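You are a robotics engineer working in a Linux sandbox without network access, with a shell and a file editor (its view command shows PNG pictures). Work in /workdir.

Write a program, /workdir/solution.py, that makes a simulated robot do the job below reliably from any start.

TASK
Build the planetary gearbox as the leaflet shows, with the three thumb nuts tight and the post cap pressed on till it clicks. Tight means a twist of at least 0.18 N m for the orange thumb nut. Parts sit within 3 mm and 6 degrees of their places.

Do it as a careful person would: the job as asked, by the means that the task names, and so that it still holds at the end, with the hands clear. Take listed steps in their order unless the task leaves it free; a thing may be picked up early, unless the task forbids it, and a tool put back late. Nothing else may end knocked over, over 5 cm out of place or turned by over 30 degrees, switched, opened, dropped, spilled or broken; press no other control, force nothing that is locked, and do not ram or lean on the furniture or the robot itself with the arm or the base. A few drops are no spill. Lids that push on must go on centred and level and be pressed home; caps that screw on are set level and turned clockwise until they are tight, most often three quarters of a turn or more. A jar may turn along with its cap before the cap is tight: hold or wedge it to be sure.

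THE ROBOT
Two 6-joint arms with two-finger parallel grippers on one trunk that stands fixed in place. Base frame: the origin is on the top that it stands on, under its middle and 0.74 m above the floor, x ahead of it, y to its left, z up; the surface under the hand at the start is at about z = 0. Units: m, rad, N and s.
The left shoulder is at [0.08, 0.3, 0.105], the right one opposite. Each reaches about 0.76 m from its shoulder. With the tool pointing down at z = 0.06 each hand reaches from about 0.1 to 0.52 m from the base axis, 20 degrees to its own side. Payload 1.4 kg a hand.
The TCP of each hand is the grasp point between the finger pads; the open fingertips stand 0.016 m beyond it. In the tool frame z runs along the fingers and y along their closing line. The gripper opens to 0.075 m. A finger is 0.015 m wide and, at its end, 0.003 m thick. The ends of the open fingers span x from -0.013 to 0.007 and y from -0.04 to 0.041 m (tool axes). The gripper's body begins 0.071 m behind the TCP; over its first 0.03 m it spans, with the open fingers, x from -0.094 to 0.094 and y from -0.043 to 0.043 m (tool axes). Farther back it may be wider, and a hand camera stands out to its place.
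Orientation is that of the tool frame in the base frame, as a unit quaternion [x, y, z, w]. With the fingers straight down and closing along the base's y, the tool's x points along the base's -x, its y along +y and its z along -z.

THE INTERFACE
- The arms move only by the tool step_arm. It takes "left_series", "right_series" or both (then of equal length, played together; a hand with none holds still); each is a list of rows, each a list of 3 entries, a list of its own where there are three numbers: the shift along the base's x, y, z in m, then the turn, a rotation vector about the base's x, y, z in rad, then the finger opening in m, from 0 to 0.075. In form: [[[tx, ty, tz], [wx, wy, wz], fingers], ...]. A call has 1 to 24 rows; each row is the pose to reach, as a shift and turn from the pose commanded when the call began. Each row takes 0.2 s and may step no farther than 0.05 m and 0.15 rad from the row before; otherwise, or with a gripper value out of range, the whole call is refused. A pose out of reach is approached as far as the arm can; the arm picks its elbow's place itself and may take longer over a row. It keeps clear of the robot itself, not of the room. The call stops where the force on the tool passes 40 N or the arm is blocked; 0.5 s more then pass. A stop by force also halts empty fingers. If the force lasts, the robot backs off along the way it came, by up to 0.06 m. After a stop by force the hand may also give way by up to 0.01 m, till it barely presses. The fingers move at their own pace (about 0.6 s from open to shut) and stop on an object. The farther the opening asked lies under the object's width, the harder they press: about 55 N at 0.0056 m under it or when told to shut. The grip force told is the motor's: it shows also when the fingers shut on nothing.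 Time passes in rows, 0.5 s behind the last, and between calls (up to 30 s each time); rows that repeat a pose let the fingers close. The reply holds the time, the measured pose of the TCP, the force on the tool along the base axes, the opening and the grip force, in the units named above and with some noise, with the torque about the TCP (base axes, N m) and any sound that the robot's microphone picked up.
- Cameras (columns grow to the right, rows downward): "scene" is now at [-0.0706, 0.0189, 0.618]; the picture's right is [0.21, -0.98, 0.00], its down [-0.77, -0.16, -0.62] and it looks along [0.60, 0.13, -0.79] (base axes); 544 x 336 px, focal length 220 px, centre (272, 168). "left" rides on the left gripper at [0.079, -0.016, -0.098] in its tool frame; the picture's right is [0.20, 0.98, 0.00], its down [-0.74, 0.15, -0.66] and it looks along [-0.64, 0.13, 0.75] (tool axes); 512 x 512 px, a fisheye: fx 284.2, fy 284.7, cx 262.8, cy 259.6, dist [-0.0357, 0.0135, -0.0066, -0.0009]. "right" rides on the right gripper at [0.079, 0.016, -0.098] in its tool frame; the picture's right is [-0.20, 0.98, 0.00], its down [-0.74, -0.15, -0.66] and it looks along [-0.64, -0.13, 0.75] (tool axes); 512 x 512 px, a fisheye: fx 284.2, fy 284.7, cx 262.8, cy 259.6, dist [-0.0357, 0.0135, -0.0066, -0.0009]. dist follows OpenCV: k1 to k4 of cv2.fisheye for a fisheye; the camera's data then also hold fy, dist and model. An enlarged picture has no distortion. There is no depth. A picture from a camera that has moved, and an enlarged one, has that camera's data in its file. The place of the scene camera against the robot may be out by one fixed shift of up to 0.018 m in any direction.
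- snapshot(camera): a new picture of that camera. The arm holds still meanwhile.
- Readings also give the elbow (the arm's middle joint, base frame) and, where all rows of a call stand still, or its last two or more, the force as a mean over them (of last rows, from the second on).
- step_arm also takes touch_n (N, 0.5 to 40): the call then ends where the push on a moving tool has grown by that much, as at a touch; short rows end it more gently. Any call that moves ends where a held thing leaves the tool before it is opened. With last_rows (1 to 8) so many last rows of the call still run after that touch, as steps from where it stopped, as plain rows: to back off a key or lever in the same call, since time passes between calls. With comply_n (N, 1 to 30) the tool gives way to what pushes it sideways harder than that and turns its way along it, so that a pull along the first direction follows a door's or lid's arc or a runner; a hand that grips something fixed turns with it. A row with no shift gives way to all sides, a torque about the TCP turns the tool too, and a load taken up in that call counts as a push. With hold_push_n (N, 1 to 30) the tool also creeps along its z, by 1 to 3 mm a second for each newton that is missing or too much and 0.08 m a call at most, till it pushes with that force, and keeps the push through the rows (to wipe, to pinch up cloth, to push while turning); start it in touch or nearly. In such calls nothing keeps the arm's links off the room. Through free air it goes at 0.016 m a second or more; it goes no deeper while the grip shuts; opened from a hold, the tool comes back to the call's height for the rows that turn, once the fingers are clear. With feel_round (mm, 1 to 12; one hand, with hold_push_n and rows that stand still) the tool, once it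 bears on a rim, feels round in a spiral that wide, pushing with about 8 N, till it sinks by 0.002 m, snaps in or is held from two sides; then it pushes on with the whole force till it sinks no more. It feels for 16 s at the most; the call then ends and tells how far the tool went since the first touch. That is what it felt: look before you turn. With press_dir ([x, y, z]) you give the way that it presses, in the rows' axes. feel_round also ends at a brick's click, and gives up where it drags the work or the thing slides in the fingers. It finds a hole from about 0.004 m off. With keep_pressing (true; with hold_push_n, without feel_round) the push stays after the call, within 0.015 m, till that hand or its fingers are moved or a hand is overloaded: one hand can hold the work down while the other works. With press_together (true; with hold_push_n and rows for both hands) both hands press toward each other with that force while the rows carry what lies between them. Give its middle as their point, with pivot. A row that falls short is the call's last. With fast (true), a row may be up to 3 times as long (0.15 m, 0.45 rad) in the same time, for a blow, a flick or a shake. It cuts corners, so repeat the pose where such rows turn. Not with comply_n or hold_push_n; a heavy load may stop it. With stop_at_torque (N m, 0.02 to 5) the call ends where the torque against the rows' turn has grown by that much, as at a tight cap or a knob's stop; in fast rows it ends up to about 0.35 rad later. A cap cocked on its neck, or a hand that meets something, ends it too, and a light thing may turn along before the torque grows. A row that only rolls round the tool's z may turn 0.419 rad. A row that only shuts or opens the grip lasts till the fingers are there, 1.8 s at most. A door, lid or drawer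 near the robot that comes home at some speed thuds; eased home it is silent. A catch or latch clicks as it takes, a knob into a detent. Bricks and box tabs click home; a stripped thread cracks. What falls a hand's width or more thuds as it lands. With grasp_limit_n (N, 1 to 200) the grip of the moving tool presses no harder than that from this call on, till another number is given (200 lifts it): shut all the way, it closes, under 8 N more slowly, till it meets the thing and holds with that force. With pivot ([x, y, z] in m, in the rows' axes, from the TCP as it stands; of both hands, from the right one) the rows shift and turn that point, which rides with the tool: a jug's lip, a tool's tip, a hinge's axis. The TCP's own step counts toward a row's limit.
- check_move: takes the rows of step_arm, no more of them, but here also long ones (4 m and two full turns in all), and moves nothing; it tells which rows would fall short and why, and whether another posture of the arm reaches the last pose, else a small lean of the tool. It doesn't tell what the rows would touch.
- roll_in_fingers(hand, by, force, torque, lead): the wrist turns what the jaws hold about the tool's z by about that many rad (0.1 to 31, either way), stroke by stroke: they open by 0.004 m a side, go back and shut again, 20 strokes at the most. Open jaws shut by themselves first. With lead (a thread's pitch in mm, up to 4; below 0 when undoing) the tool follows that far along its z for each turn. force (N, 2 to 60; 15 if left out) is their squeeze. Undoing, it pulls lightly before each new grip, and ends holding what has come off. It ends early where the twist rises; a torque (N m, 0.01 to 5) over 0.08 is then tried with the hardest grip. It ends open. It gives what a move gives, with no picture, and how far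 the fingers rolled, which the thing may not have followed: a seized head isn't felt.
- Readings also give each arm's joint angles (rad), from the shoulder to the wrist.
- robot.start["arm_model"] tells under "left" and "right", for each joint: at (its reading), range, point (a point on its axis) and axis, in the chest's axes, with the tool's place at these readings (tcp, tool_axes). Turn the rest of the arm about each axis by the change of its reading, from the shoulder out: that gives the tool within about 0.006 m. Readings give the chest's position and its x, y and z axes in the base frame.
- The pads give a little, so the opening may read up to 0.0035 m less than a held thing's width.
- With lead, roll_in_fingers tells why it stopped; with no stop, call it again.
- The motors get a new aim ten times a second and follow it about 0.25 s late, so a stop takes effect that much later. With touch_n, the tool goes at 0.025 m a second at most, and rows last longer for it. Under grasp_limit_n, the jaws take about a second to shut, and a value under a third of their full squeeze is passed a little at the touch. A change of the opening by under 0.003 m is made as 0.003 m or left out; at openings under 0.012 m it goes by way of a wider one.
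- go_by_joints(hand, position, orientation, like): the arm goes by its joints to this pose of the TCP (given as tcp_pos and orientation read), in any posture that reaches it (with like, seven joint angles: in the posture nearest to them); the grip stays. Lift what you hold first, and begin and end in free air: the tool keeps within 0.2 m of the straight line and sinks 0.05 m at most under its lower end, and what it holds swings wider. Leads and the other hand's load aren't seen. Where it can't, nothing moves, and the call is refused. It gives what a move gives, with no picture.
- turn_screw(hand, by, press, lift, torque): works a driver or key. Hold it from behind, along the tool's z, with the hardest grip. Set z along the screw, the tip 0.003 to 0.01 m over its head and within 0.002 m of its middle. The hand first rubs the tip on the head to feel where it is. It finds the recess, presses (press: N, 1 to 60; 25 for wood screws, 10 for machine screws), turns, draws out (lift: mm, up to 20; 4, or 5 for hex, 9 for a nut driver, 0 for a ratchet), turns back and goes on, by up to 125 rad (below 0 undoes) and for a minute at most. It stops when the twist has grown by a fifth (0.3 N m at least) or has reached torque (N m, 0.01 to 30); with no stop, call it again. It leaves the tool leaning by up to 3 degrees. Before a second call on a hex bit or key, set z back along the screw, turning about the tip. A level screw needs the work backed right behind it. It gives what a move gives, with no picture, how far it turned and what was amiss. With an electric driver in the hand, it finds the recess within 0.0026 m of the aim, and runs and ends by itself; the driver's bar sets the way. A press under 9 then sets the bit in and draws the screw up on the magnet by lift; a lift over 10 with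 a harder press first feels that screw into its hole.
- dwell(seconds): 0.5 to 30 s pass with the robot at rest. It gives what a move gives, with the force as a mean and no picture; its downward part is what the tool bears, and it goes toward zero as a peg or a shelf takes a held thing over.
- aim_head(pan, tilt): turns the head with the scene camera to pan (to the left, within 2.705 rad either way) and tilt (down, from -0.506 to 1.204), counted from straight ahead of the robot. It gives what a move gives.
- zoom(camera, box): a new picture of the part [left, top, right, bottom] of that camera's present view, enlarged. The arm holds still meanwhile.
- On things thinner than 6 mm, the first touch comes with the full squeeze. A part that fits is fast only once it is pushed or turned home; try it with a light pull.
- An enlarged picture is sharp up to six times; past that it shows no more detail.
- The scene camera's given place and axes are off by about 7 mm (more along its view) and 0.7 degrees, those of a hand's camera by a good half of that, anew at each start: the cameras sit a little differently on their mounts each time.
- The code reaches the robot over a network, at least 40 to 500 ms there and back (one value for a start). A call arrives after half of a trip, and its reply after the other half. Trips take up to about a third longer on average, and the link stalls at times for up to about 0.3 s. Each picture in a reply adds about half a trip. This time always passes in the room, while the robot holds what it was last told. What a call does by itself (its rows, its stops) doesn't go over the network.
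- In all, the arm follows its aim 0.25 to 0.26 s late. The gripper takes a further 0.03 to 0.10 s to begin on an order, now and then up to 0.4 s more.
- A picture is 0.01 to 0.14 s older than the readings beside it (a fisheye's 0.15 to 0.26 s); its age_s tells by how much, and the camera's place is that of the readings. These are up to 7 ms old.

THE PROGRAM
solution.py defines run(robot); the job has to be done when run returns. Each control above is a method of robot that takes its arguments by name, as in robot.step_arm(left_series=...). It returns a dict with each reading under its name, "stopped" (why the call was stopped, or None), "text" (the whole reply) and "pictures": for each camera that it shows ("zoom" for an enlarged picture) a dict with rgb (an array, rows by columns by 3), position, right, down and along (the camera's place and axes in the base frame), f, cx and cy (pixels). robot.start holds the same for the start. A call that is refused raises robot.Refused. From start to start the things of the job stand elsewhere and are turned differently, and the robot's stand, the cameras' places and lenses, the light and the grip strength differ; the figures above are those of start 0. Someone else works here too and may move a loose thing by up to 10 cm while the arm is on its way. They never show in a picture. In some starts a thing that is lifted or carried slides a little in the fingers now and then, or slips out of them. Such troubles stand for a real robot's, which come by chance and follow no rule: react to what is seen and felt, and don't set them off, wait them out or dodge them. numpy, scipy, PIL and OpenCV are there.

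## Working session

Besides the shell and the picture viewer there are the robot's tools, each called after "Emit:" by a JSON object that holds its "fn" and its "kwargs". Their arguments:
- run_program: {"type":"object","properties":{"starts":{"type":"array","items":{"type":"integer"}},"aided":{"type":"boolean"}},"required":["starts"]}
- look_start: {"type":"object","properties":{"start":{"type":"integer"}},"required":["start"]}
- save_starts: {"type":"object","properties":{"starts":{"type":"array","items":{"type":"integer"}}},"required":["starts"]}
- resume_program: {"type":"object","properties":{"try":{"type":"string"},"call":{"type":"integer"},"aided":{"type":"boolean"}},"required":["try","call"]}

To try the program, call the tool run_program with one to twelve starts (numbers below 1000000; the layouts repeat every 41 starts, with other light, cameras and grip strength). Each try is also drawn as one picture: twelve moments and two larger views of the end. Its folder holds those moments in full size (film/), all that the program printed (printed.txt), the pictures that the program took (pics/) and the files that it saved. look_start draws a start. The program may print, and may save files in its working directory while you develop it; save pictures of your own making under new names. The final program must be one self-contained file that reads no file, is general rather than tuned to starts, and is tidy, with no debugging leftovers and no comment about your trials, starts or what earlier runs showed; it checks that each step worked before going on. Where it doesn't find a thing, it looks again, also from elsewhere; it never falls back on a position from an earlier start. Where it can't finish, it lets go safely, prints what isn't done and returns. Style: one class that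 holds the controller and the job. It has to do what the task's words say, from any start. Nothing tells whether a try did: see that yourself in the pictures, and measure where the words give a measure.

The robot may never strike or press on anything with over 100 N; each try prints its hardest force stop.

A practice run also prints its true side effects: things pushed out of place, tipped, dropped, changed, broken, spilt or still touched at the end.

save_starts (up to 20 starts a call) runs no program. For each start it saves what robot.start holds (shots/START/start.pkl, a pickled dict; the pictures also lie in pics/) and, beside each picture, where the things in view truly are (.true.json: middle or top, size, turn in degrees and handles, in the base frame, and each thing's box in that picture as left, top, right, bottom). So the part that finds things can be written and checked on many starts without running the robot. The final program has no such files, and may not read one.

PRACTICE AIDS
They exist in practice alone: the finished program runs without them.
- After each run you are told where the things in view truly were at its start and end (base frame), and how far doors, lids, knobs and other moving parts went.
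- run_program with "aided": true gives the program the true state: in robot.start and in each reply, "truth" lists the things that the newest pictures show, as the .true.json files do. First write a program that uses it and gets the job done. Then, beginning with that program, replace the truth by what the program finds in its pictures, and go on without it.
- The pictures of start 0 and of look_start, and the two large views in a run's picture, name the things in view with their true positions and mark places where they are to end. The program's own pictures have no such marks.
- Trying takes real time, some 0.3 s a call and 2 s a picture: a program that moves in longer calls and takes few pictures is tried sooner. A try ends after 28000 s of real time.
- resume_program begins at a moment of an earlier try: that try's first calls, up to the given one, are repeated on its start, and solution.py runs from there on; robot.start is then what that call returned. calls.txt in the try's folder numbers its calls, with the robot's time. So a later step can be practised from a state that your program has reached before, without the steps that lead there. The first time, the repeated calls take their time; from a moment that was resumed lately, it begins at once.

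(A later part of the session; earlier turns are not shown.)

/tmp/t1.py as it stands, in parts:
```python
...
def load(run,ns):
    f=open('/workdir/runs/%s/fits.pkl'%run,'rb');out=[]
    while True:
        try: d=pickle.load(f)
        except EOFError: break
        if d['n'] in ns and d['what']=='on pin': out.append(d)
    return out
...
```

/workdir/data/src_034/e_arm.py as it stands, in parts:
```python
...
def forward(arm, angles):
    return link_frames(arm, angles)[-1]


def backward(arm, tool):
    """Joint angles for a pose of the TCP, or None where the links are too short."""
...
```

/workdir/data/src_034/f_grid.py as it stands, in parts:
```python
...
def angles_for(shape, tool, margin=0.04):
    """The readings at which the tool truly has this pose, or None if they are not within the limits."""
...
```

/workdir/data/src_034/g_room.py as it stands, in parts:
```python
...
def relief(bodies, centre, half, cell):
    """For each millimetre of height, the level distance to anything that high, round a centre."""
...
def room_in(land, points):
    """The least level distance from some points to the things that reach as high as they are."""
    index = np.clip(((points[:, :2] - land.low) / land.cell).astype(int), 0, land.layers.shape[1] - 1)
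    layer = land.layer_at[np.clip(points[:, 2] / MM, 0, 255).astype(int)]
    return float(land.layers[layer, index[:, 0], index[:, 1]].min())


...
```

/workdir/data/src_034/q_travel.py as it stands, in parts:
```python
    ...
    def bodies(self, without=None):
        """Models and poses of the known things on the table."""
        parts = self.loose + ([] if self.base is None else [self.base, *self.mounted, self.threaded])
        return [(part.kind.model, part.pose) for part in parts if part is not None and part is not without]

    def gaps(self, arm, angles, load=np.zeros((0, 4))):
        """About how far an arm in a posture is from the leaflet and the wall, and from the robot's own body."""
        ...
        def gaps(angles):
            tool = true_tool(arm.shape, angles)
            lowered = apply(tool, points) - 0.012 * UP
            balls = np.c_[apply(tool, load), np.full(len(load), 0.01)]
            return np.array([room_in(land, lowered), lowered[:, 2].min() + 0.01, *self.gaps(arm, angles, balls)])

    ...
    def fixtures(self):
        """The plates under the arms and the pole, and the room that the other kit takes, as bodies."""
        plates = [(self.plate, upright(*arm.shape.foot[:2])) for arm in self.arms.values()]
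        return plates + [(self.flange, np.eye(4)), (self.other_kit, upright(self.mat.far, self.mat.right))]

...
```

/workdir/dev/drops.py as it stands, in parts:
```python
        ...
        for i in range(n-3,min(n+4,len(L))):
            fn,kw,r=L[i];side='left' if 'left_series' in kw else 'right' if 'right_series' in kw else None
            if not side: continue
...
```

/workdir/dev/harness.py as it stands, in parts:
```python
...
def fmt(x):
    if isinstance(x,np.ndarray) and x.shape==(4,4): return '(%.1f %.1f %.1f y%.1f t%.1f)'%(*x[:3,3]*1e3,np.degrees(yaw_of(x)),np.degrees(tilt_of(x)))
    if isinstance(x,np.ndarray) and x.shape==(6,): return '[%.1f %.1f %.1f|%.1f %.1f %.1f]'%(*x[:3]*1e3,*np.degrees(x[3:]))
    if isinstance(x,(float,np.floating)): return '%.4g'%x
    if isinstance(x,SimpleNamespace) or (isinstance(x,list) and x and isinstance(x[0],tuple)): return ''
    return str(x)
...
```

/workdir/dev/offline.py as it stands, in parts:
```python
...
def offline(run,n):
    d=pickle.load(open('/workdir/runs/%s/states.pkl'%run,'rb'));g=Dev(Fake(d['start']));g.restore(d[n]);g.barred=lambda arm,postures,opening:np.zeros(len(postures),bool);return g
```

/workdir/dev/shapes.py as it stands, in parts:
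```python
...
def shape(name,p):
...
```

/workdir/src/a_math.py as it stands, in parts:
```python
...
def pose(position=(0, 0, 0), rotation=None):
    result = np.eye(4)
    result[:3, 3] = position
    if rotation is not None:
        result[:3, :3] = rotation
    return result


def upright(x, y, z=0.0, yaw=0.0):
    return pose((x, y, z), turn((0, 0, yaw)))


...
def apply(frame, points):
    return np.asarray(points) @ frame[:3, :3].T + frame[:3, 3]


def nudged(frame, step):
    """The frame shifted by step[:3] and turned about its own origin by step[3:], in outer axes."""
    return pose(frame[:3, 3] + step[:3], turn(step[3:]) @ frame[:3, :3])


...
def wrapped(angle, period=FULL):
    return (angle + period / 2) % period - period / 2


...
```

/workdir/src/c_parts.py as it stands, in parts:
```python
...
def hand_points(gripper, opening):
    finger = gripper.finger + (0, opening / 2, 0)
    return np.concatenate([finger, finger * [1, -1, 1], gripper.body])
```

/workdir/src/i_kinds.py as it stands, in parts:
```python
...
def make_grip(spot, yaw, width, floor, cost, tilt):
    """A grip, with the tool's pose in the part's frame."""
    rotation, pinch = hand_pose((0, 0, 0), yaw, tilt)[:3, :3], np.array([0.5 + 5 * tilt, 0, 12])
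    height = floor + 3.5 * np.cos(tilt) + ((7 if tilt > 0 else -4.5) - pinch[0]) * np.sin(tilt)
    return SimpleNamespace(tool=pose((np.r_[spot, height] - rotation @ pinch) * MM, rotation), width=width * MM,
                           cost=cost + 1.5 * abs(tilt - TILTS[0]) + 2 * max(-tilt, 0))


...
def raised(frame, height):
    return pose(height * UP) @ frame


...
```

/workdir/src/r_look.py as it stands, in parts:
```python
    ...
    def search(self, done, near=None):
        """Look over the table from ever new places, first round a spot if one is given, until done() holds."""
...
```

```bash
cd /workdir; cat src/t_move.py src/u_fix.py
```

```text
    # ------------------------------------------------------------ picking and placing

    def pick(self, arm, part, grip):
        """Take a part and lift it."""
        kind, planned = part.kind, part.pose
        self.spoilt.append(planned @ grip.tool)
        self.travel(arm, self.posture(arm, raised(planned @ grip.tool, PICK_LIFT)))
        self.set_fingers(arm, OPEN)
        self.rest()
        there = self.confirm(arm, part)
        self.look_round(arm, planned[:3, 3], 0.18)
        if not there or np.linalg.norm(difference(part.pose, planned) * (1, 1, 1, 0.03, 0.03, 0.03)) > 0.005:
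            self.spoilt.pop()
            raise Setback('the %s is not where it was' % kind.name)
        try:
            self.take_hold(arm, part, grip, PICK_SLACK)
        finally:
            self.forget(part)
        self.lost_at = None
        self.glide(arm, raised(arm.goal, PICK_LIFT))

    def take_hold(self, arm, part, grip, slack):
        """Come straight down round a part and shut the fingers on it."""
        kind, tool = part.kind, part.pose @ grip.tool
        land = relief(self.bodies() + self.fixtures(), tool[:3, 3], 0.2, MM)
        if self.strain(arm, tool, grip.width + slack, land, 0, slack / 8) == np.inf:
            raise Setback('there is no room for the fingers at the %s' % kind.name)
        self.set_fingers(arm, grip.width + slack)
        self.glide(arm, raised(tool, kind.height + 0.008))
        self.glide(arm, raised(tool, 0.009))
        for height in (0.006, 0.003, 0.001, 0):
            self.creep(arm, raised(tool, height), 0.8)
        self.note('at pick', kind.name, difference(self.tool(arm), tool))
        self.set_fingers(arm, 0.0)
        self.note('width', kind.name, arm.width - grip.width)
        if not -0.005 < arm.width - grip.width < 0.002:
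            self.let_go(arm, grip.width + slack - RELEASE_SLACK, PICK_LIFT)
            raise Setback('the grip on the %s failed' % kind.name)
        part.in_hand = inverse(self.tool(arm)) @ part.pose
        part.in_hand[1, 3] = inverse(grip.tool)[1, 3]
        arm.held = part

    def let_go(self, arm, width, lift):
        """Take off the push, open the fingers just enough and draw them straight up."""
        arm.held = None
        self.relax(arm)
        self.set_fingers(arm, width + RELEASE_SLACK)
        self.glide(arm, raised(arm.goal, lift))

    def measure_held(self, arm, view):
        """Refine how the held part sits in the fingers; if it has slid, search more widely."""
        part, tool = arm.held, self.tool(arm)
        model, others, pinch = part.kind.model, self.blockers(arm, part), pose((0, 0, 0.012))
        frame, confirmed = fit_pose([view], model, tool @ part.in_hand, (0.002, 0.002, 0.001, 0.05, 0.05, 0.05), others)
        for lean in (0, 0.04, -0.04, 0.08, -0.08, 0.13, -0.13, 0.19, -0.19, 0.26, -0.26):
            if confirmed > 0.52:
                break
            trials = [tool @ pinch @ pose(rotation=turn((0, lean, yaw))) @ inverse(pinch) @ part.in_hand
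                      for yaw in np.linspace(-0.14, 0.14, 9)]
            _, trial = slide(view, model, trials, others, 0.008, tool[:3, [0, 2]].T)
            fit = fit_pose([view], model, trial, (0.003, 0.003, 0.003, 0.08, 0.08, 0.08), others, (16, 10, 7, 5, 3, 2, 2))
            frame, confirmed = fit if fit[1] > confirmed + 0.02 else (frame, confirmed)
        self.note('held', part.kind.name, view, frame, confirmed, others, difference(frame, tool @ part.in_hand))
        if confirmed < 0.35:
            raise Setback('the %s is not in the fingers as it was' % part.kind.name)
        part.in_hand = inverse(tool) @ frame

    def measure_base(self, arm):
        """Refine the base's pose from where the hand is. Returns the pose as it shows from here, and the view."""
        base, doubt = self.base, (0.004, 0.004, 0.0005, 0.002, 0.002, 0.03)
        view = self.view(arm, apply(base.pose, (0, 0, 0.04)), 0.1)
        model, others = base.kind.model, self.blockers(arm, base)
        frame, confirmed = fit_pose([view], model, base.pose, doubt, others)
        if confirmed < 0.55:
            trials = [base.pose @ upright(0, 0, 0, yaw) for yaw in np.linspace(-0.25, 0.25, 21)]
            fit = fit_pose([view], model, slide(view, model, trials, others, 0.025)[1], doubt, others)
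            frame, confirmed = fit if fit[1] > confirmed + 0.02 else (frame, confirmed)
        self.note('base', 'base', view, frame, confirmed, others, difference(frame, base.pose))
        if confirmed < 0.33:
            self.lost_at, self.base = base.pose[:3, 3], None
            raise Setback('the base is not where it was')
        self.move_base(upright(*frame[:2, 3], 0, yaw_of(frame)))
        return frame, view

    def line_up(self, arm, seat, entry):
        """Measure the held part and its pin in one picture. Returns the tool's pose that seats the part."""
        part = arm.held
        self.rest()
        base, wide = self.measure_base(arm)
        tip = apply(base @ seat, (entry - seat[2, 3]) * UP)
        view = self.view(arm, (tip + apply(self.tool(arm) @ part.in_hand, part.kind.height / 2 * UP)) / 2,
                         max(0.04, part.kind.radius + 0.015))
        self.measure_held(arm, view)
        others = self.blockers(arm, self.base)
        fine, confirmed = fit_pose([view], self.base.kind.model, base, (0.0005, 0.0005, 0, 0, 0, 0.002), others, (5, 3, 2, 2))
        self.note('fine', 'base', view, fine, confirmed, others, difference(fine, base))
        if part.kind.name in ('planet', 'crank'):
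            self.measure_swing(arm, [wide, view], fine, 'carrier' if part.kind.name == 'planet' else 'sun')
        seat = copy_like(part.kind, self.present_seat(part.kind, seat), inverse(fine) @ self.tool(arm) @ part.in_hand)
        return fine @ seat @ inverse(part.in_hand)

    def present_seat(self, kind, seat):
        """Where a seat is by now: those of the gears go with the carrier, and the crank's with the sun."""
        if kind.name == 'planet':
            swing = self.swing_of('carrier')
            return upright(0, 0, 0, swing) @ seat @ upright(0, 0, 0, -3 * swing)
        if kind.name == 'sun':
            return seat @ upright(0, 0, 0, 4 * self.swing_of('carrier'))
        return seat @ upright(0, 0, 0, self.swing_of('sun')) if kind.name == 'crank' else seat

    def mounted_part(self, name):
        return next(part for part in self.mounted if part.kind.name == name)

    def swing_of(self, name):
        """How far a mounted part that can turn on the post is turned from its place."""
        part = self.mounted_part(name)
        return wrapped(yaw_of(part.seat), part.kind.period)

    def set_swing(self, name, swing):
        """Note that a part has turned on the post, and with the carrier its planets."""
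        change = swing - self.swing_of(name)
        for part in self.mounted:
            if part.kind.name == name:
                part.seat = upright(0, 0, 0, change) @ part.seat
            elif (name, part.kind.name) == ('carrier', 'planet'):
                part.seat = upright(0, 0, 0, change) @ part.seat @ upright(0, 0, 0, -3 * change)
        self.move_base(self.base.pose)

    def measure_swing(self, arm, views, base, name):
        part = self.mounted_part(name)
        others = self.blockers(arm, part)
        fits = [fit_pose(views, part.kind.model, base @ part.seat @ upright(0, 0, 0, yaw), (0.0004, 0.0004, 0, 0, 0, 0.05), others)
                for yaw in (0, 0.08, -0.08, 0.18, -0.18)]
        frame, confirmed = max(fits, key=lambda fit: fit[1])
        self.note('swing', name, views[0], frame, confirmed, others, difference(frame, base @ part.seat))
        if confirmed > 0.3:
            self.set_swing(name, wrapped(yaw_of(inverse(base) @ frame), part.kind.period))

    def height_over(self, arm, goal):
        point = arm.held.in_hand[:3, 3]
        return (apply(self.tool(arm), point) - apply(goal, point))[2]

    def turned_goal(self, arm, goal, yaw):
        """The tool's pose that turns the held part by so much about its own axis."""
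        return goal @ arm.held.in_hand @ upright(0, 0, 0, yaw) @ inverse(arm.held.in_hand)

    def lower(self, arm, goal, bottom, stride, push, level=0.0):
        """Sink the held part to a height over the goal, unless it takes more than that push. Tells whether it got there."""
        height, force, clicks = (arm.goal[:3, 3] - goal[:3, 3])[2], 0, self.clicks
        while self.height_over(arm, goal) > bottom + 0.8 * MM and not (self.clicks > clicks and arm.held.kind.name == 'cap'):
            lag = self.height_over(arm, arm.goal)
            if (force > push - 2 and lag > 0.6 * push / STIFFNESS) or lag > 1.8 * push / STIFFNESS:
                return False
            left = (push - force) / STIFFNESS + MM if lag > MM else stride
            height -= max(min(stride, left, self.height_over(arm, goal) - bottom), MM)
            force = self.creep(arm, raised(goal, height), level, 0.5 * (lag < 0.8 * MM))[arm.side + '_wrist_force'][2]
            point = pose(arm.held.in_hand[:3, 3])
            self.note('lower', self.height_over(arm, goal), difference(self.tool(arm) @ point, arm.goal @ point), force, self.clicks)
        return True

    def thread_on(self, arm, goal, seat, entry):
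        """Hover just over the pin, look again and come straight down. Returns the newest goal and whether the pin is in."""
        kind, rise, point = arm.held.kind, entry - seat[2, 3], pose(arm.held.in_hand[:3, 3])
        self.glide(arm, raised(goal, rise + 0.011), 0.2)
        for height in (7, 4.5, 3.5):
            self.creep(arm, raised(goal, rise + height * MM), 0.8)
        for _ in range(4):
            goal = self.line_up(arm, seat, entry)
            miss = difference(self.tool(arm) @ point, goal @ point)
            self.note('seen', self.height_over(arm, goal) - rise, miss)
            if np.linalg.norm(miss[:2]) + kind.wide * kind.radius * abs(miss[5]) < 1.4 * MM:
                break
            for _ in range(2):
                self.creep(arm, raised(goal, rise + 0.003), 0.8)
        for height, level, down in ((2.2, 0.8, 0.8), (0.7, 0.6, 0), (-1.3, 0, 0), (-3.3, 0, 0), (-5, 0, 0)):
            reply = self.creep(arm, raised(goal, rise + height * MM), level, down)
            self.note('feel', height, self.height_over(arm, goal) - rise, difference(self.tool(arm) @ point, arm.goal @ point), reply[arm.side + '_wrist_force'])
            if self.height_over(arm, goal) + 0.25 * max(self.height_over(arm, arm.goal), 0) < rise - 2 * MM:
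                return goal, True
        return goal, False

    def work_down(self, arm, goal):
        """Push the threaded part down to its seat. A gear whose teeth butt is eased, turned a little and tried again."""
        kind = arm.held.kind
        push, bottom = (FIRM_PUSH, -9 * MM) if kind.pressed else (LIGHT_PUSH, kind.standoff - 3 * MM)
        for yaw in (0, 0.13, -0.13, 0.26, -0.26) if kind.name in GEARS else (0,):
            aim = self.turned_goal(arm, goal, yaw)
            if yaw:
                self.note('twist', yaw)
                height = self.height_over(arm, goal) + 1.5 * MM
                self.creep(arm, raised(arm.goal, height - (arm.goal[2, 3] - goal[2, 3])))
                self.creep(arm, raised(aim, height))
            if self.lower(arm, aim, 0.004 if kind.pressed else 0.018, 7 * MM, push):
                self.lower(arm, aim, bottom, 3 * MM, push)
            if self.height_over(arm, goal) < 11 * MM:
                break

    def turn_back(self, arm, goal):
        """Turn the seated sun or crank, and with it the whole train of gears, to where the leaflet shows it."""
        yaw = wrapped(yaw_of(inverse(self.base.pose) @ self.tool(arm) @ arm.held.in_hand), arm.held.kind.period)
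        self.note('turn back', yaw)
        if abs(yaw) > 0.03 and self.height_over(arm, goal) < 4 * MM:
            self.relax(arm)
            self.glide(arm, self.turned_goal(arm, raised(arm.goal, 1.5 * MM), -yaw), 0.3)

    def leave_on_pin(self, arm, goal, seat):
        """Bring the threaded part down as far as it goes, and let go of it."""
        kind = arm.held.kind
        with suppress(Setback):
            self.work_down(arm, goal)
            if kind.name in DRIVERS:
                self.turn_back(arm, goal)
        self.let_go(arm, arm.width + 0.0015, max(0.02, CLEAR_HEIGHT - kind.standoff - seat[2, 3] - arm.goal[2, 3] + goal[2, 3]))

    def insert(self, arm, seat, entry):
        """Thread the held part onto its pin and leave it at its seat."""
        part, rise = arm.held, entry - seat[2, 3]
        goal = self.base.pose @ self.present_seat(part.kind, seat) @ inverse(part.in_hand)
        self.spoilt.append(goal)
        self.travel(arm, self.posture(arm, raised(goal, CLEAR_HEIGHT - seat[2, 3])))
        goal = self.line_up(arm, seat, entry)
        self.glide(arm, raised(goal, self.height_over(arm, goal) - 0.003))
        for _ in range(6):
            goal, threaded = self.thread_on(arm, goal, seat, entry)
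            if threaded and (part.kind.pressed or self.lower(arm, goal, rise - 4.5 * MM, 2 * MM, LIGHT_PUSH)):
                return self.leave_on_pin(arm, goal, seat)
            self.note('jam', self.height_over(arm, goal) - rise)
            self.glide(arm, raised(goal, rise + 0.014), 0.15)
        raise Setback('the %s does not go onto its pin' % part.kind.name)

    def put_down(self, arm, frame):
        """Stand the held part on the table. One that is let go at a slant has to be looked for again."""
        part = arm.held
        self.travel(arm, self.posture(arm, raised(frame @ inverse(part.in_hand), PICK_LIFT)))
        self.rest()
        with suppress(Setback):
            self.measure_held(arm, self.view(arm, apply(self.tool(arm) @ part.in_hand, part.kind.height / 2 * UP),
                                             max(0.04, part.kind.radius + 0.015)))
        goal = frame @ inverse(part.in_hand)
        goal = raised(goal, max(0, -apply(goal, hand_points(self.gripper, arm.width))[:, 2].min()))
        self.glide(arm, raised(goal, 0.008))
        self.lower(arm, goal, -3 * MM, 2 * MM, 5, 0.6)
        part.pose = frame
        self.loose.append(part)
        if tilt_of(frame) > 0.05:
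            self.forget(part)
        self.let_go(arm, arm.width + 0.004, PICK_LIFT)

    # ------------------------------------------------------------ the nuts

    def stroke_plan(self, nut):
        """The arm, the grip and the first and last heading of the longest clockwise stroke that there is at a nut."""
        land, best = relief(self.bodies(), nut[:3, 3], 0.2, MM), (0.3, None)
        headings = np.arange(72) * FULL / 36
        for arm, tilt in product(self.ready_arms(), TILTS[:5]):
            grip, first, roll = make_grip((0, 0), 0, 25.5, 5, 0, tilt), None, 0
            tools = [nut @ upright(0, 0, 0, heading) @ grip.tool for heading in headings[:36]]
            free = [self.strain(arm, tool, grip.width + STROKE_SLACK, land, NUT_LIFT, 3 * MM) < np.inf for tool in tools]
            for heading, tool, can in zip(headings, tools * 2, free * 2):
                if not can:
                    first = None
                    continue
                if first is None or abs(self.posture(arm, tool)[5] - roll) > 1:
                    first = heading
                roll = self.posture(arm, tool)[5]
                merit = (heading - first) * (1 - 0.8 * tilt) * (0.8 if self.parked(arm) else 1)
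                best = max(best, (merit, (arm, grip, heading, first)), key=lambda option: option[0])
        if best[1] is None:
            raise Setback('no hand can turn at the nut')
        return best[1]

    def wind(self, arm, nut, grip, first, last, pace=1.0, **options):
        """Turn the hand about a nut's axis from one heading to another. Returns the twist that it then exerts."""
        def posture_at(share):
            return self.posture(arm, nut @ upright(0, 0, 0, first + share * (last - first)) @ grip.tool)

        return self.follow(arm, self.paced(arm, posture_at, pace), **options)[arm.side + '_moment'][2]

    def grip_nut(self, arm, part, grip, heading):
        """Look where the nut is by now, and shut the fingers on it. Returns its pose at its seat."""
        self.rest()
        base, _ = self.measure_base(arm)
        nut = upright(*apply(base, part.seat[:3, 3])[:2], NUT_SEAT)
        for _ in range(4):
            self.creep(arm, nut @ upright(0, 0, 0, heading) @ grip.tool, 0.7)
            if apart(self.tool(arm), arm.goal) < 1.3 * MM:
                break
        self.note('at nut', difference(self.tool(arm), arm.goal))
        self.allow_for_sag(arm)
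        self.set_fingers(arm, 0.0)
        if abs(arm.width - grip.width) > 0.005:
            raise Setback('the nut is not on its stud')
        return nut

    def end_stroke(self, arm, nut, grip, first):
        """Let go of a nut and turn the hand back to its first heading. Returns how far that was."""
        turned = (first - yaw_of(inverse(nut) @ self.tool(arm) @ inverse(grip.tool)) + 0.5) % FULL - 0.5
        self.relax(arm)
        self.set_fingers(arm, grip.width + STROKE_SLACK)
        self.wind(arm, nut, grip, first - turned, first)
        return turned

    def tighten(self, part):
        """Run a nut down its thread stroke by stroke until the twist rises, then pull it tight."""
        nut = upright(*part.pose[:2, 3], NUT_SEAT)
        arm, grip, first, last = self.stroke_plan(nut)
        self.note('stroke', arm.side, first, last, grip.cost)
        tool = nut @ upright(0, 0, 0, first) @ grip.tool
        self.travel(arm, self.posture(arm, raised(tool, NUT_LIFT)))
        self.set_fingers(arm, grip.width + STROKE_SLACK)
        self.glide(arm, tool)
        turned, twists = 0, [0.05, 0.05]
        while turned < 1.6 * FULL * THREAD / PITCH:
            nut = self.grip_nut(arm, part, grip, first)
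            twists.append(self.wind(arm, nut, grip, first, last, stop_at_torque=SEAT_TWIST))
            self.note('turn', twists[-1], difference(self.tool(arm), arm.goal))
            stroke, friction = self.end_stroke(arm, nut, grip, first), np.clip(np.median(twists), 0.02, 0.1)
            self.note('stroke was', stroke)
            turned += max(stroke, 1.0)
            if stroke < first - last - 0.1 or twists[-1] > friction + 0.1:
                if self.pull_tight(arm, part, grip, first, max(last, first - 0.9), friction + TIGHT_TWIST):
                    return self.glide(arm, raised(tool, NUT_LIFT))
        raise Setback('the nut does not get tight')

    def pull_tight(self, arm, part, grip, first, last, twist):
        """Turn a nut on in small steps. Tells whether the twist was reached and held."""
        nut, reached = self.grip_nut(arm, part, grip, first), 0
        for heading in np.arange(first, last + 0.07, -0.07):
            felt = self.wind(arm, nut, grip, heading, heading - 0.07, 0.3)
            self.note('tight', felt, twist, difference(self.tool(arm), arm.goal))
            reached += felt > twist
            if reached == 2:
                break
        self.end_stroke(arm, nut, grip, first)
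        return reached == 2
```

```bash
cd /workdir; cat src/v_job.py; cat dev/harness.py dev/stub_full.py dev/lib.py dev/offline.py dev/show.sh dev/ed.py
```

```text
    # ------------------------------------------------------------ the job

    def hover_over(self, kind, frame):
        """Bring an open hand over a place on the base, as if to take a part from there. Returns the arm and the grip."""
        land = relief(self.bodies(self.threaded) + [(kind.model, frame)], frame[:3, 3], 0.2, MM)
        lift = max(CLEAR_HEIGHT - frame[2, 3], 0.02)
        options = [(self.strain(arm, frame @ grip.tool, grip.width + REGRIP_SLACK, land, lift, MM) + grip.cost
                    + self.parked(arm), arm, grip) for arm in self.ready_arms() for grip in kind.grips]
        strain, arm, grip = min(options, key=lambda option: option[0])
        if strain == np.inf:
            raise Setback('no hand reaches the place of the %s' % kind.name)
        self.spoilt.append(frame @ grip.tool)
        self.travel(arm, self.posture(arm, raised(frame @ grip.tool, lift)))
        return arm, grip

    def look_at_pin(self, arm, kind, seat, entry):
        """The likeliest pose on the base of a part that is on its pin, and how well the picture confirms it."""
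        self.set_fingers(arm, OPEN)
        self.rest()
        base, wide = self.measure_base(arm)
        best, play = (None, 0.0), 3 if kind.name == 'crank' else 1
        doubt = (0.0005 * play, 0.0005 * play, 0.004, 0.02 * play, 0.02 * play, 0.1)
        for heights in (np.unique([0, kind.standoff]), np.arange(0, entry - seat[2, 3], 0.007)):
            view = self.view(arm, apply(base @ seat, (kind.height / 2 + np.mean(heights)) * UP),
                             max(0.04, kind.radius + 0.015) + np.ptp(heights) / 3)
            if kind.name == 'planet':
                self.measure_swing(arm, [wide, view], base, 'carrier')
            others = self.blockers(arm, self.threaded)
            for height, lean in product(heights, kind.leans):
                trials = [base @ raised(self.present_seat(kind, seat), height) @ trial @ lean for trial in kind.trials]
                _, frame = slide(view, kind.model, trials, others, 0.004, np.array([UP, 0.2 * view.frame[:3, 0]]))
                fit = fit_pose([view], kind.model, frame, doubt, others, (8, 5, 3, 2, 2))
                best = max(best, fit, key=lambda option: option[1])
            self.note('on pin', kind.name, view, *best, others, difference(best[0], base @ seat))
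            if best[1] > 0.5:
                break
        return inverse(base) @ best[0], best[1]

    def find_on_pin(self, kind, seat, entry):
        """Look from above for a part on its pin, in doubt from several sides. Returns it, or None."""
        above = raised(self.base.pose @ seat, CLEAR_HEIGHT - seat[2, 3] + 0.02)
        looks = [self.look_at_pin(arm, kind, seat, entry) for arm in self.ready_arms()
                 if apart(self.tool(arm), above) < kind.radius + 0.02]
        while len(looks) < 2 + (self.lost_at is None) and not any(confirmed > 0.5 for _, confirmed in looks):
            looks.append(self.look_at_pin(self.hover_over(kind, self.base.pose @ seat)[0], kind, seat, entry))
        frame, confirmed = max(looks, key=lambda look: look[1])
        if confirmed < (0.36 if self.lost_at is None else 0.48):
            return None
        return SimpleNamespace(kind=kind, pose=self.base.pose @ frame, seat=frame, in_hand=None)

    def insist(self, kind, done):
        """Search until done() holds, twice over if need be."""
        if not (self.search(done, self.lost_at) or self.search(done)):
            raise Failure('the %s is not to be found' % kind.name)

    def fetch(self, kind, seat):
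        """Pick up a part so that it can go to its seat. Returns the arm and the part's pose on the base."""
        for _ in range(8):
            self.insist(kind, lambda: any(part.kind is kind for part in self.loose))
            part = min((part for part in self.loose if part.kind is kind),
                       key=lambda part: apart(part.pose, self.base.pose) - tilt_of(part.pose))
            fallen = tilt_of(part.pose) > 0.1
            arm, grip, goal = (*self.plan_righting(part), None) if fallen else self.plan_move(part, self.base.pose @ seat)
            if arm.tint is None:
                self.prepare(arm)
                continue
            self.pick(arm, part, grip)
            if not fallen and goal[2, 3] > MM:
                return arm, inverse(self.base.pose) @ goal
            self.put_down(arm, self.resting_place(arm) if fallen else goal)
        raise Setback('the %s could not be taken in a good grip' % kind.name)

    def press_home(self, part, seat):
        """Take hold of a part that is on its pin, and bring it down and round to its place."""
        seat = copy_like(part.kind, self.present_seat(part.kind, seat), part.seat)
        part.seat = upright(*part.seat[:3, 3], yaw_of(part.seat))
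        self.move_base(self.base.pose)
        arm, grip = self.hover_over(part.kind, part.pose)
        self.take_hold(arm, part, grip, REGRIP_SLACK)
        self.threaded = None
        self.leave_on_pin(arm, self.base.pose @ upright(*seat[:3, 3], yaw_of(part.seat)) @ inverse(part.in_hand), seat)

    def back_off(self):
        """After a setback: draw the working hand up, find the base if it is gone, and stand what is held on the table."""
        working = [arm for arm in self.ready_arms() if not self.parked(arm)]
        for arm in working:
            if arm.held is None and arm.opening == 0:
                self.set_fingers(arm, min(arm.width + RELEASE_SLACK, OPEN))
            near = self.base is None or apart(self.tool(arm), self.base.pose) < 0.18
            with suppress(Setback):
                self.glide(arm, raised(self.tool(arm), max(0.01, (0.135 if near else 0.07) - self.tool(arm)[2, 3])))
        self.insist(self.kinds['base'], lambda: self.base is not None)
        for arm in working:
            if arm.held is not None:
                self.put_down(arm, self.resting_place(arm))
            self.set_fingers(arm, OPEN)
            self.rest()
            self.look_round(arm, self.tool(arm)[:3, 3] * (1, 1, 0), 0.2)

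    def mount(self, name, place, height, entry):
        """One step of the leaflet, until the part is seen at its seat and is fast where it has to be."""
        kind, seat, entry = self.kinds[name], upright(*np.multiply(place, MM), height * MM), entry * MM
        self.spoilt, self.clicks = [], 0
        upset = touched = tightened = False
        retouches = 0
        for _ in range(20):
            try:
                if upset:
                    self.back_off()
                    upset = False
                if touched and (self.threaded is not None or self.lacking(kind) > 0):
                    self.threaded = self.find_on_pin(kind, seat, entry)
                    self.insist(kind, lambda: self.lacking(kind) <= 0)
                part = self.threaded
                if part is None:
                    arm, goal = self.fetch(kind, seat)
                    touched = True
                    self.insert(arm, goal, entry)
                    continue
                rise = part.seat[2, 3] - seat[2, 3] - SHOULDER * np.sin(tilt_of(part.seat)) - 2 * MM
                askew = name in DRIVERS and abs(wrapped(yaw_of(part.seat), kind.period)) > 0.065
                if rise > kind.standoff or (retouches < 2 and (askew or (name == 'cap' and not self.clicks))):
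                    retouches += 1
                    self.press_home(part, seat)
                elif name == 'nut' and (rise > 0 or not tightened):
                    self.tighten(part)
                    tightened = True
                else:
                    part.seat = upright(*self.present_seat(kind, seat)[:3, 3], yaw_of(part.seat))
                    self.mounted.append(part)
                    self.move_base(self.base.pose)
                    self.base.kind.colours = self.base.kind.colours + kind.colours
                    self.threaded = self.lost_at = None
                    return
            except Setback as setback:
                print(setback)
                self.note('SETBACK', setback)
                upset, kind.rests = True, kind.rests[:1] + kind.falls
        raise Failure('the %s could not be mounted' % name)

    def survey(self):
        self.find_mat()
        self.prepare(self.arms['left'])
        self.search(lambda: all(self.lacking(kind) <= 0 for kind in self.kinds.values()))
        self.insist(self.kinds['base'], lambda: self.base is not None)

    def build(self):
        """The whole job. The hands end parked, and what is not done is printed."""
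        try:
            if self.base is None:
                self.survey()
            for step in STEPS[len(self.mounted):]:
                self.mount(*step)
            print('The gearbox is built.')
        except (Setback, Failure) as failure:
            print('Stopped because %s. Not done: %s.' % (failure, ', '.join(step[0] for step in STEPS[len(self.mounted):])))
            with suppress(Setback, Failure):
                self.back_off()
        for arm in self.ready_arms():
            with suppress(Setback):
                self.park(arm)
exec(open('/workdir/dev/lib.py').read())
import time,copy
from rec import Rec
cv2.setNumThreads(1)
np.set_printoptions(precision=1,suppress=True,linewidth=220)
def fmt(x):
    if isinstance(x,np.ndarray) and x.shape==(4,4): return '(%.1f %.1f %.1f y%.1f t%.1f)'%(*x[:3,3]*1e3,np.degrees(yaw_of(x)),np.degrees(tilt_of(x)))
    if isinstance(x,np.ndarray) and x.shape==(6,): return '[%.1f %.1f %.1f|%.1f %.1f %.1f]'%(*x[:3]*1e3,*np.degrees(x[3:]))
    if isinstance(x,(float,np.floating)): return '%.4g'%x
    if isinstance(x,SimpleNamespace) or (isinstance(x,list) and x and isinstance(x[0],tuple)): return ''
    return str(x)
LIMIT=[80,6]
class Dev(GearboxBuilder):
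    def note(s,*a):
        R=s.robot;n=len(R.log)-1+R.offset
        s.nset=getattr(s,'nset',0)+(a[0]=='SETBACK')
        R.notes.write('%d %s\n'%(n,' '.join(fmt(x) for x in a)));R.notes.flush()
        if len(a)>5 and isinstance(a[2],SimpleNamespace) and a[3] is not None:
            names={id(k.model):k.name for k in s.kinds.values()};names.update({id(m):i for i,m in enumerate(s.gripper.blockers)})
            p=a[2].picture
            pickle.dump(dict(n=n,what=a[0],kind=a[1],picture={**p,'rgb':cv2.imencode('.png',p['rgb'])[1].tobytes()},cam=a[2].frame,frame=a[3],conf=a[4],others=[(names[id(m)],f) for m,f in a[5] if id(m) in names]),R.fits);R.fits.flush()
    def state(s):
        def P(p): return None if p is None else {**vars(p),'kind':p.kind.name}
        return copy.deepcopy(dict(arms={k:{**{x:y for x,y in vars(a).items() if x!='blank'},'held':P(a.held)} for k,a in s.arms.items()},mat=s.mat,base=P(s.base),loose=[P(p) for p in s.loose],mounted=[P(p) for p in s.mounted],grid_shift=s.grid_shift,random=s.random))
    def restore(s,d):
        def P(p): return None if p is None else SimpleNamespace(**{**p,'kind':s.kinds[p['kind']]})
        s.arms={k:SimpleNamespace(**{**vars(s.arms[k]),**a,'held':P(a['held'])}) for k,a in d['arms'].items()}
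        s.mat,s.grid_shift,s.random=d['mat'],d['grid_shift'],d['random'];s.base=P(d['base']);s.loose=[P(p) for p in d['loose']];s.mounted=[P(p) for p in d['mounted']]
    def checkpoint(s,label):
        R=s.robot;n=len(R.log)-1+R.offset;R.states[n]=s.state();s.note('CHECKPOINT',label,'t=',R.t,'real',time.time()-R.t0,'cpu',time.process_time())
    def mount(s,*step):
        s.checkpoint(step[0]);s.nset=0;return super().mount(*step)
    def ask(s,name,**a):
        if time.time()-s.robot.t0>LIMIT[0]*60 or getattr(s,'nset',0)>LIMIT[1]: s.note('ABORT');raise RuntimeError('dev guard')
        return super().ask(name,**a)
def begin(robot,resume=None):
    R=Rec(robot);R.offset=0;R.notes=open('notes.txt','w');R.fits=open('fits.pkl','wb');R.states={};R.t0=time.time()
    if resume:
        R.offset=resume[1];d=pickle.load(open('/workdir/runs/%s/states.pkl'%resume[0],'rb'));R.start=d['start'];g=Dev(R);g.restore(d[resume[1]])
        R.states={k:v for k,v in d.items() if k!='start' and k<=resume[1]}
    else: g=Dev(R)
    return g
def end(g):
    R=g.robot;g.checkpoint('END')
    import resource;g.note('mem MB',resource.getrusage(resource.RUSAGE_SELF).ru_maxrss/1024)
    pickle.dump({'start':R.start,**R.states},open('states.pkl','wb'))
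    pickle.dump([(fn,kw,{k:v for k,v in r.items() if k!='pictures'}) for fn,kw,r in R.log],open('log.pkl','wb'))
exec(open('/workdir/dev/harness.py').read())
def run(robot):
    g=begin(robot)
    try: g.build()
    finally: end(g)
import sys,pickle,os
sys.path.insert(0,'/workdir/dev')
import glob
SRC=''.join(open(f).read() for f in sorted(glob.glob('/workdir/src/[a-y]_*.py')));BUILT='/tmp/built_%d.py'%os.getpid()
import linecache;linecache.cache[BUILT]=(len(SRC),None,SRC.splitlines(True),BUILT);exec(compile(SRC,BUILT,'exec'))
exec(open('/workdir/dev/harness.py').read())
import io
class Fake:
    Refused=RuntimeError
    def __init__(s,start): s.start=start;s.log=[0];s.offset=0;s.notes=io.StringIO();s.fits=io.BytesIO();s.t0=time.time();s.t=0
def offline(run,n):
    d=pickle.load(open('/workdir/runs/%s/states.pkl'%run,'rb'));g=Dev(Fake(d['start']));g.restore(d[n]);g.barred=lambda arm,postures,opening:np.zeros(len(postures),bool);return g
#!/bin/bash
# usage: show.sh RUN pattern
for R in $(ls -d /workdir/runs/$1 /workdir/runs/$1_* 2>/dev/null); do echo "== $(basename $R)"; grep -E "$2" $R/notes.txt | cut -c1-${3:-140}; done
def sub(path, old, new):
    s=open(path).read(); assert s.count(old)==1,(path,old,s.count(old)); open(path,'w').write(s.replace(old,new))
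def cut(path, first, nxt, new, ind='    '):
    s=open(path).read(); a=s.index(ind+'def '+first+'('); b=s.index(ind+'def '+nxt+'(') if nxt else len(s); open(path,'w').write(s[:a]+new+s[b:])
T='src/t_move.py';V='src/v_job.py';R='src/r_look.py';I='src/i_kinds.py';P='src/p_class.py';Q='src/q_travel.py';S='src/s_plan.py';U='src/u_fix.py';H='src/h_find.py'
```

```bash
cd /workdir; cat > /tmp/t.py <<'E'
exec(open('/workdir/dev/offline.py').read())
g=offline('034_start88',1407)
print(g.mat)
for p in g.loose: print(p.kind.name,fmt(p.pose))
print('base',fmt(g.base.pose))
part=[p for p in g.loose if p.kind.name=='nut'][0]
for side,arm in g.arms.items():
    print(side, arm.shape.foot, arm.tint is not None, arm.shape.low, arm.shape.high)
land = relief(g.bodies(part) + g.fixtures() + [(part.kind.model, part.pose)], part.pose[:3, 3], 0.2, MM)
for side,arm in g.arms.items():
  for tilt in (-0.3,-0.15,0,0.15,0.3,0.45,0.6,0.7,0.78,0.85,0.95):
    out=[]
    for yaw in AROUND:
        gr=make_grip((0,0),yaw,25.5,5.5,0,tilt)
        tool=upright(*part.pose[:2,3])@gr.tool
        ps=[angles_for(arm.shape,raised(tool,h),0.05) for h in (0,PICK_LIFT)]
        if ps[0] is None or ps[1] is None: continue
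        pts=apply(tool,hand_points(g.gripper,gr.width+PICK_SLACK))
        room=room_in(land,pts);low=np.min(pts[:,2]-0.1*np.linalg.norm(pts-tool[:3,3],axis=1))
        outer,own=np.min([g.gaps(arm,a) for a in ps],0)
        if own>-0.04 and room>0: out.append('%d:r%.0f l%.0f own%.0f'%(np.degrees(wrapped(yaw)),room*1e3,low*1e3,own*1e3))
    print(side,tilt,out)
E
python /tmp/t.py; tail -20 runs/034_start88/notes.txt | cut -c1-160; ls runs/034_start88 | head -20
```

```text
namespace(near=np.float64(0.153), far=np.float64(0.486), left=np.float64(0.3290000000000006), right=np.float64(-0.29099999999999937))
cap (322.4 -89.1 -0.0 y-2.4 t0.0)
crank (166.3 -198.0 -0.0 y158.1 t0.0)
nut (148.7 -326.6 0.0 y21.3 t0.0)
base (278.2 41.7 0.0 y-75.6 t0.0)
left [0.1 0.3 0.1] True [-3.  -1.5 -0.2 -1.3 -1.5 -2.1] [2.6 2.1 2.8 1.8 1.5 2.1]
right [ 0.1 -0.3  0.1] False [-2.6 -1.5 -0.2 -1.3 -1.5 -2.1] [3.  2.1 2.8 1.8 1.5 2.1]
left -0.3 []
left -0.15 []
left 0 []
left 0.15 []
left 0.3 []
left 0.45 []
left 0.6 []
left 0.7 []
left 0.78 []
left 0.85 ['-104:r2 l-11 own-24']
left 0.95 ['-120:r3 l-26 own-12']
right -0.3 ['0:r5 l3 own-35', '15:r4 l3 own-28', '29:r4 l3 own-15', '45:r5 l3 own1', '59:r4 l3 own1', '75:r4 l3 own-11', '90:r4 l3 own-21', '104:r4 l3 own-31', '-135:r2 l3 own-29', '-75:r2 l3 own16']
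right -0.15 ['15:r5 l3 own-30', '29:r4 l3 own-11', '45:r5 l3 own3', '59:r4 l3 own-8', '75:r4 l3 own-17', '90:r4 l3 own-24', '104:r4 l3 own-27', '-135:r1 l3 own-27', '-90:r4 l3 own-5', '-75:r4 l3 own6', '-15:r4 l3 own-38']
right 0 ['15:r4 l3 own-32', '29:r5 l3 own-11', '45:r5 l3 own-6', '59:r5 l3 own-15', '75:r4 l3 own-22', '90:r4 l3 own-26', '104:r4 l3 own-32', '-135:r3 l3 own-28', '-120:r4 l3 own-25', '-104:r4 l3 own-21', '-90:r4 l3 own-13', '-75:r4 l3 own-4', '-59:r4 l3 own6', '-45:r3 l3 own-5', '-29:r4 l3 own-26']
right 0.15 ['15:r4 l3 own-29', '29:r4 l3 own-7', '45:r5 l3 own-15', '59:r4 l3 own-21', '75:r4 l3 own-25', '90:r4 l3 own-25', '-120:r4 l3 own-25', '-104:r4 l3 own-24', '-90:r4 l3 own-20', '-75:r4 l3 own-13', '-59:r4 l3 own-5', '-45:r3 l3 own-8', '-29:r4 l3 own-28']
right 0.3 ['0:r5 l3 own-37', '15:r4 l3 own-19', '29:r5 l3 own-16', '45:r5 l3 own-22', '59:r5 l3 own-25', '75:r4 l3 own-25', '-104:r4 l3 own-26', '-90:r4 l3 own-25', '-75:r4 l3 own-21', '-59:r4 l3 own-14', '-45:r3 l3 own-18', '-29:r4 l3 own-33', '-15:r4 l3 own-38']
right 0.45 ['0:r5 l3 own-39', '15:r5 l3 own-17', '29:r4 l3 own-23', '45:r5 l3 own-26', '-90:r4 l3 own-27', '-75:r4 l3 own-26', '-59:r4 l3 own-21', '-45:r4 l3 own-22']
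right 0.6 ['0:r5 l3 own-36', '15:r5 l3 own-23', '29:r5 l3 own-26', '-59:r4 l3 own-26', '-45:r3 l3 own-22']
right 0.7 ['0:r5 l3 own-28', '-29:r3 l3 own-32']
right 0.78 []
right 0.85 []
right 0.95 []
1406 base base  (278.2 41.7 0.3 y-75.6 t0.0) 0.7126  [1.3 0.5 0.3|-0.0 -0.0 0.2]
1407 on pin nut  (234.6 86.3 65.7 y-56.9 t0.3) 0.7324  [-0.1 0.2 -0.5|-0.2 0.2 18.7]
1407 CHECKPOINT nut t= 1461 real 2472 cpu 43.79
1746 plan nut left inf (261.5 -18.2 66.0 y-75.6 t0.0)
1746 SETBACK no hand can take the nut to its place
2153 plan nut left inf (261.5 -18.2 66.0 y-75.6 t0.0)
2153 SETBACK no hand can take the nut to its place
2713 plan nut left inf (261.5 -18.2 66.0 y-75.6 t0.0)
2713 SETBACK no hand can take the nut to its place
3346 plan nut left inf (261.5 -18.2 66.0 y-75.6 t0.0)
3346 SETBACK no hand can take the nut to its place
3824 plan nut left inf (261.5 -18.2 66.0 y-75.6 t0.0)
3824 SETBACK no hand can take the nut to its place
4247 plan nut left inf (261.5 -18.2 66.0 y-75.6 t0.0)
4247 SETBACK no hand can take the nut to its place
4789 plan nut left inf (261.5 -18.2 66.0 y-75.6 t0.0)
4789 SETBACK no hand can take the nut to its place
4789 ABORT
4789 CHECKPOINT END t= 1934 real 3319 cpu 107.3
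4789 mem MB 311.3
calls.txt
film
film.png
fits.pkl
log.pkl
notes.txt
pics
printed.txt
solution.py
states.pkl
```

```bash
cd /workdir; cat > /tmp/t2.py <<'E'
import json,glob,numpy as np,pickle
for s in range(123,139):
    things={}
    for f in glob.glob('/workdir/shots/%d/**/*.true.json'%s,recursive=True):
        d=json.load(open(f))
        d=d if isinstance(d,list) else d.get('things',d)
        for t in d:
            p=t.get('middle') or t.get('top')
            things[(t['name'],round(p[0],3),round(p[1],3))]=p
    out=[]
    for (n,x,y),p in things.items():
        r=min(np.hypot(x-0.06,y-0.3),np.hypot(x-0.06,y+0.3))
        if r<0.16 or x<0.13: out.append('%s(%.0f,%.0f r%.0f)'%(n,x*1e3,y*1e3,r*1e3))
    print(s%41,out)
E
python /tmp/t2.py
```

```text
Traceback (most recent call last):
  File "/tmp/t2.py", line 9, in <module>
    things[(t['name'],round(p[0],3),round(p[1],3))]=p
                            ~^^^
TypeError: 'NoneType' object is not subscriptable
```

```bash
cd /workdir; ls shots/129 shots/129/pics; python -c "
import json
d=json.load(open('shots/129/pics/000_scene.true.json')) if __import__('os').path.exists('shots/129/pics/000_scene.true.json') else None
print(json.dumps(d)[:1500])"; cat dev/guard2.py; python - <<'E'
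import pickle
L=pickle.load(open('/workdir/runs/034_start88/log.pkl','rb'))
n=0
for i in range(1408,1747):
    fn,kw,r=L[i]
    if fn=='check_move' and n<6 and i%50==0: print(i,r['text'][:900]);n+=1
E
```

```text
shots/129:
pics
start.pkl

shots/129/pics:
000_left.json
000_left.png
000_left.true.json
000_right.json
000_right.png
000_right.true.json
000_scene.json
000_scene.png
000_scene.true.json
{"time_s": 0.0, "things": [{"name": "gearbox base", "centre": [0.294, 0.044, 0.045], "size": [0.14, 0.134, 0.089], "yaw": -76.0, "tilt": 0, "foot_top_z": [0.0, 0.089], "box": [251, 120, 304, 173]}, {"name": "sealed bearing", "centre": [0.155, 0.215, 0.005], "size": [0.03, 0.03, 0.009], "yaw": -125.0, "tilt": 0, "foot_top_z": [0.0, 0.009], "box": [204, 182, 215, 193]}, {"name": "planet carrier", "centre": [0.148, 0.005, 0.016], "size": [0.068, 0.061, 0.031], "yaw": -105.0, "tilt": 0, "foot_top_z": [0.0, 0.031], "box": [276, 182, 300, 208]}, {"name": "ring gear", "centre": [0.389, 0.27, 0.024], "size": [0.124, 0.126, 0.048], "yaw": 88.0, "tilt": 0, "foot_top_z": [0.0, 0.048], "box": [191, 98, 232, 136]}, {"name": "planet gear", "centre": [0.162, 0.127, 0.014], "size": [0.034, 0.034, 0.027], "yaw": 82.0, "tilt": 0, "foot_top_z": [0.0, 0.027], "box": [235, 182, 248, 194]}, {"name": "planet gear", "centre": [0.285, 0.318, 0.014], "size": [0.034, 0.034, 0.027], "yaw": 77.0, "tilt": 0, "foot_top_z": [0.0, 0.027], "box": [181, 138, 193, 150]}, {"name": "planet gear", "centre": [0.258, 0.237, 0.014], "size": [0.034, 0.034, 0.027], "yaw": -27.0, "tilt": 0, "foot_top_z": [0.0, 0.027], "box": [204, 148, 217, 160]}, {"name": "sun gear", "centre": [0.175, -0.102, 0.025], "size": [0.033, 0.033, 0.05], "yaw": 158.0, "tilt": 0, "foot_top_z": [0.0, 0.05], "box": [319, 182, 333, 198]}, {"name": "three-armed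 cover", "centre": [0.362, -0.215, 0.004], "size": [0.126, 0.112, 0.008], "yaw": 43.0, "t
exec(open('/workdir/dev/lib.py').read())
import re
np.set_printoptions(precision=1,suppress=True,linewidth=220,threshold=100000)
out,nom,QR=pickle.load(open('/workdir/runs/028_start0/guard.pkl','rb'))
S={k:corrected(v,np.zeros(25)) for k,v in nom.items()};N=nom['left']
D=[]
for tag,op,path,text in out:
    m=re.search(r'short: row ([\d, ]+) \(row (\d+): ([^;]*); short by ([\d.]+) m and ([\d.]+) rad',text)
    if not m: D.append((tag,op,'ok',path[-1]));continue
    row=int(m[2])
    if row<=4 or 'body' not in m[3]: D.append((tag,op,'early',path[3]));continue
    a,b=path[row-2],path[row-1];d=np.linalg.norm(forward(N,a)[:3,3]-forward(N,b)[:3,3])
    s=np.clip(1-float(m[4])/d,-1,1);D.append((tag,op,'hit',a+(b-a)*s))
if __name__=='__main__':
  from collections import Counter
  print(Counter((d[0][0],d[2]) for d in D))
  for a in (0.4,-0.75):
    for kind in ('tilt','lean'):
        print(a,kind,'leans -.15 0 .15 .3 .45 .6')
        for roll in np.radians([-110,-90,-60,-30,0,30,60,90,110]):
            s='%5.0f '%np.degrees(roll)
            for lean in (-0.15,0,0.15,0.3,0.45,0.6):
                d=[d for d in D if d[0]==(kind,a,roll,lean)]
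                s+='%5.0f%s'%(1e3*np.hypot(*(forward(N,d[0][3])[:2,3]-N.foot[:2])),{'ok':'j','hit':' ','early':'E'}[d[0][2]]) if d else '      '
            print(s)
1450 right hand would fall short: row 7, 8, 9, 10, 11, 12, 13, 14, 15, 16, 17, 18 (row 7: the arm would meet the robot's body; short by 0.035 m and 0.0 rad; no clear posture reaches the last pose from here; it does with the tool turned by [-0.401, 0.332, -0.07] rad about the base axes)
1500 every row is in reach
1550 every row is in reach
1600 every row is in reach
1650 every row is in reach
1700 every row is in reach
```

```bash
cd /workdir; sed -i "s/p=t.get('middle') or t.get('top')/p=t.get('centre')/; s/things\[(t\['name'\]/if p: things[(t['name']/" /tmp/t2.py; python /tmp/t2.py; python - <<'E'
import pickle,re
exec(open('/workdir/dev/offline.py').read())
L=pickle.load(open('/workdir/runs/034_start88/log.pkl','rb'))
g=offline('034_start88',1407)
arm=g.arms['right']
b=forward(arm.nominal,arm.aim)
for i in range(1408,1747):
    fn,kw,r=L[i]
    if fn!='check_move': continue
    rows=kw['right_series']
    if len(rows)<18: continue
    t=nudged(b,np.r_[rows[6][0],rows[6][1]])
    if t[1,3]>-0.25: continue
    q=backward(arm.nominal,t)
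    ax=t[:3,2];tilt=np.arccos(-ax[2])
    print(i,np.degrees(np.arctan2(-t[1,0],-t[0,0])).round(),round(tilt,2),np.degrees(q).round(),'own %.0f'%(g.gaps(arm,q)[1]*1e3),r['text'][29:190].replace('the arm would meet the robot\'s body','BODY'))
E
```

```text
0 ['planet gear(74,157 r144)', 'orange thumb nut(114,-171 r140)']
1 ['sealed bearing(208,347 r155)', 'planet gear(97,98 r205)', 'planet gear(125,-96 r214)', 'sun gear(110,193 r118)', 'orange thumb nut(113,-25 r280)', 'orange thumb nut(135,-232 r101)']
2 ['planet gear(175,254 r124)', 'planet gear(87,175 r128)', 'hand crank(109,-20 r284)', 'orange thumb nut(63,-104 r196)']
3 ['planet gear(152,345 r102)', 'planet gear(89,583 r284)', 'post cap(-4,421 r137)']
4 ['planet gear(181,208 r152)', 'orange thumb nut(205,327 r147)']
5 ['planet carrier(169,268 r114)', 'planet gear(121,505 r214)', 'orange thumb nut(78,158 r143)']
6 ['sealed bearing(155,215 r127)', 'hand crank(160,-194 r146)', 'orange thumb nut(155,-324 r98)']
7 ['planet gear(173,255 r122)', 'orange thumb nut(169,-213 r139)']
8 ['orange thumb nut(112,-57 r249)']
9 ['planet gear(215,267 r158)', 'orange thumb nut(127,-193 r126)']
10 ['planet gear(119,481 r190)']
11 ['planet gear(108,500 r206)', 'orange thumb nut(126,150 r164)']
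12 ['planet gear(143,169 r155)', 'sun gear(127,20 r288)']
13 ['planet carrier(157,204 r136)', 'planet gear(184,358 r137)', 'orange thumb nut(96,-16 r286)']
14 ['sealed bearing(101,501 r205)', 'sun gear(188,349 r137)', 'orange thumb nut(146,224 r115)']
15 ['sealed bearing(145,185 r143)', 'planet gear(161,279 r103)']Traceback (most recent call last):
  File "<stdin>", line 10, in <module>
KeyError: 'right_series'
```

```bash
cd /workdir; python - <<'E'
import pickle,re
exec(open('/workdir/dev/offline.py').read())
L=pickle.load(open('/workdir/runs/034_start88/log.pkl','rb'))
g=offline('034_start88',1407)
arm=g.arms['right']
b=forward(arm.nominal,arm.aim)
from collections import Counter
c=Counter()
for i in range(1408,1747):
    fn,kw,r=L[i]
    if fn!='check_move': continue
    rows=kw.get('right_series')
    if rows is None or len(rows)<18: c['other']+=1;continue
    t=nudged(b,np.r_[rows[6][0],rows[6][1]])
    c[(round(t[0,3],1),round(t[1,3],1))]+=1
    if t[1,3]>-0.25 or t[2,3]>0.05: continue
    q=backward(arm.nominal,t)
    ax=t[:3,2];tilt=np.arccos(-ax[2])
    m=re.search(r'row ([\d, ]+) \(row (\d+): ([^;]*); short by ([\d.]+) m',r['text'])
    print(i,np.degrees(np.arctan2(-t[1,0],-t[0,0])).round(),round(tilt,2),np.degrees(q).round(),'own %.0f'%(g.gaps(arm,q)[1]*1e3),(m[1],m[4]) if m else 'OK')
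print(c)
E
```

```text
Counter({'other': 339})
```

```bash
cd /workdir; python - <<'E'
import pickle,re
L=pickle.load(open('/workdir/runs/034_start88/log.pkl','rb'))
for i in (1408,1450,1500):
    fn,kw,r=L[i];print(fn,{k:(len(v) if isinstance(v,list) else v) for k,v in kw.items()},r['text'][:100])
E
cat dev/rec.py
```

```text
check_move {} right hand would fall short: row 6, 7, 8, 9, 10, 11, 12, 13, 14, 15, 16, 17, 18 (row 6: the arm woul
check_move {} right hand would fall short: row 7, 8, 9, 10, 11, 12, 13, 14, 15, 16, 17, 18 (row 7: the arm would m
check_move {} every row is in reach
import pickle
class Rec:
    """records all calls of the robot"""
    def __init__(s,robot): s.robot=robot;s.start=robot.start;s.Refused=robot.Refused;s.log=[('start',{},robot.start)];s.tag=None;s.t=0
    def __getattr__(s,fn):
        def f(**kw):
            r=getattr(s.robot,fn)(**kw);s.t=r.get('t',s.t)
            s.log.append((fn,{} if fn=='check_move' else dict(kw,tag=s.tag),{k:v for k,v in r.items() if k!='pictures'}));return r
        return f
```

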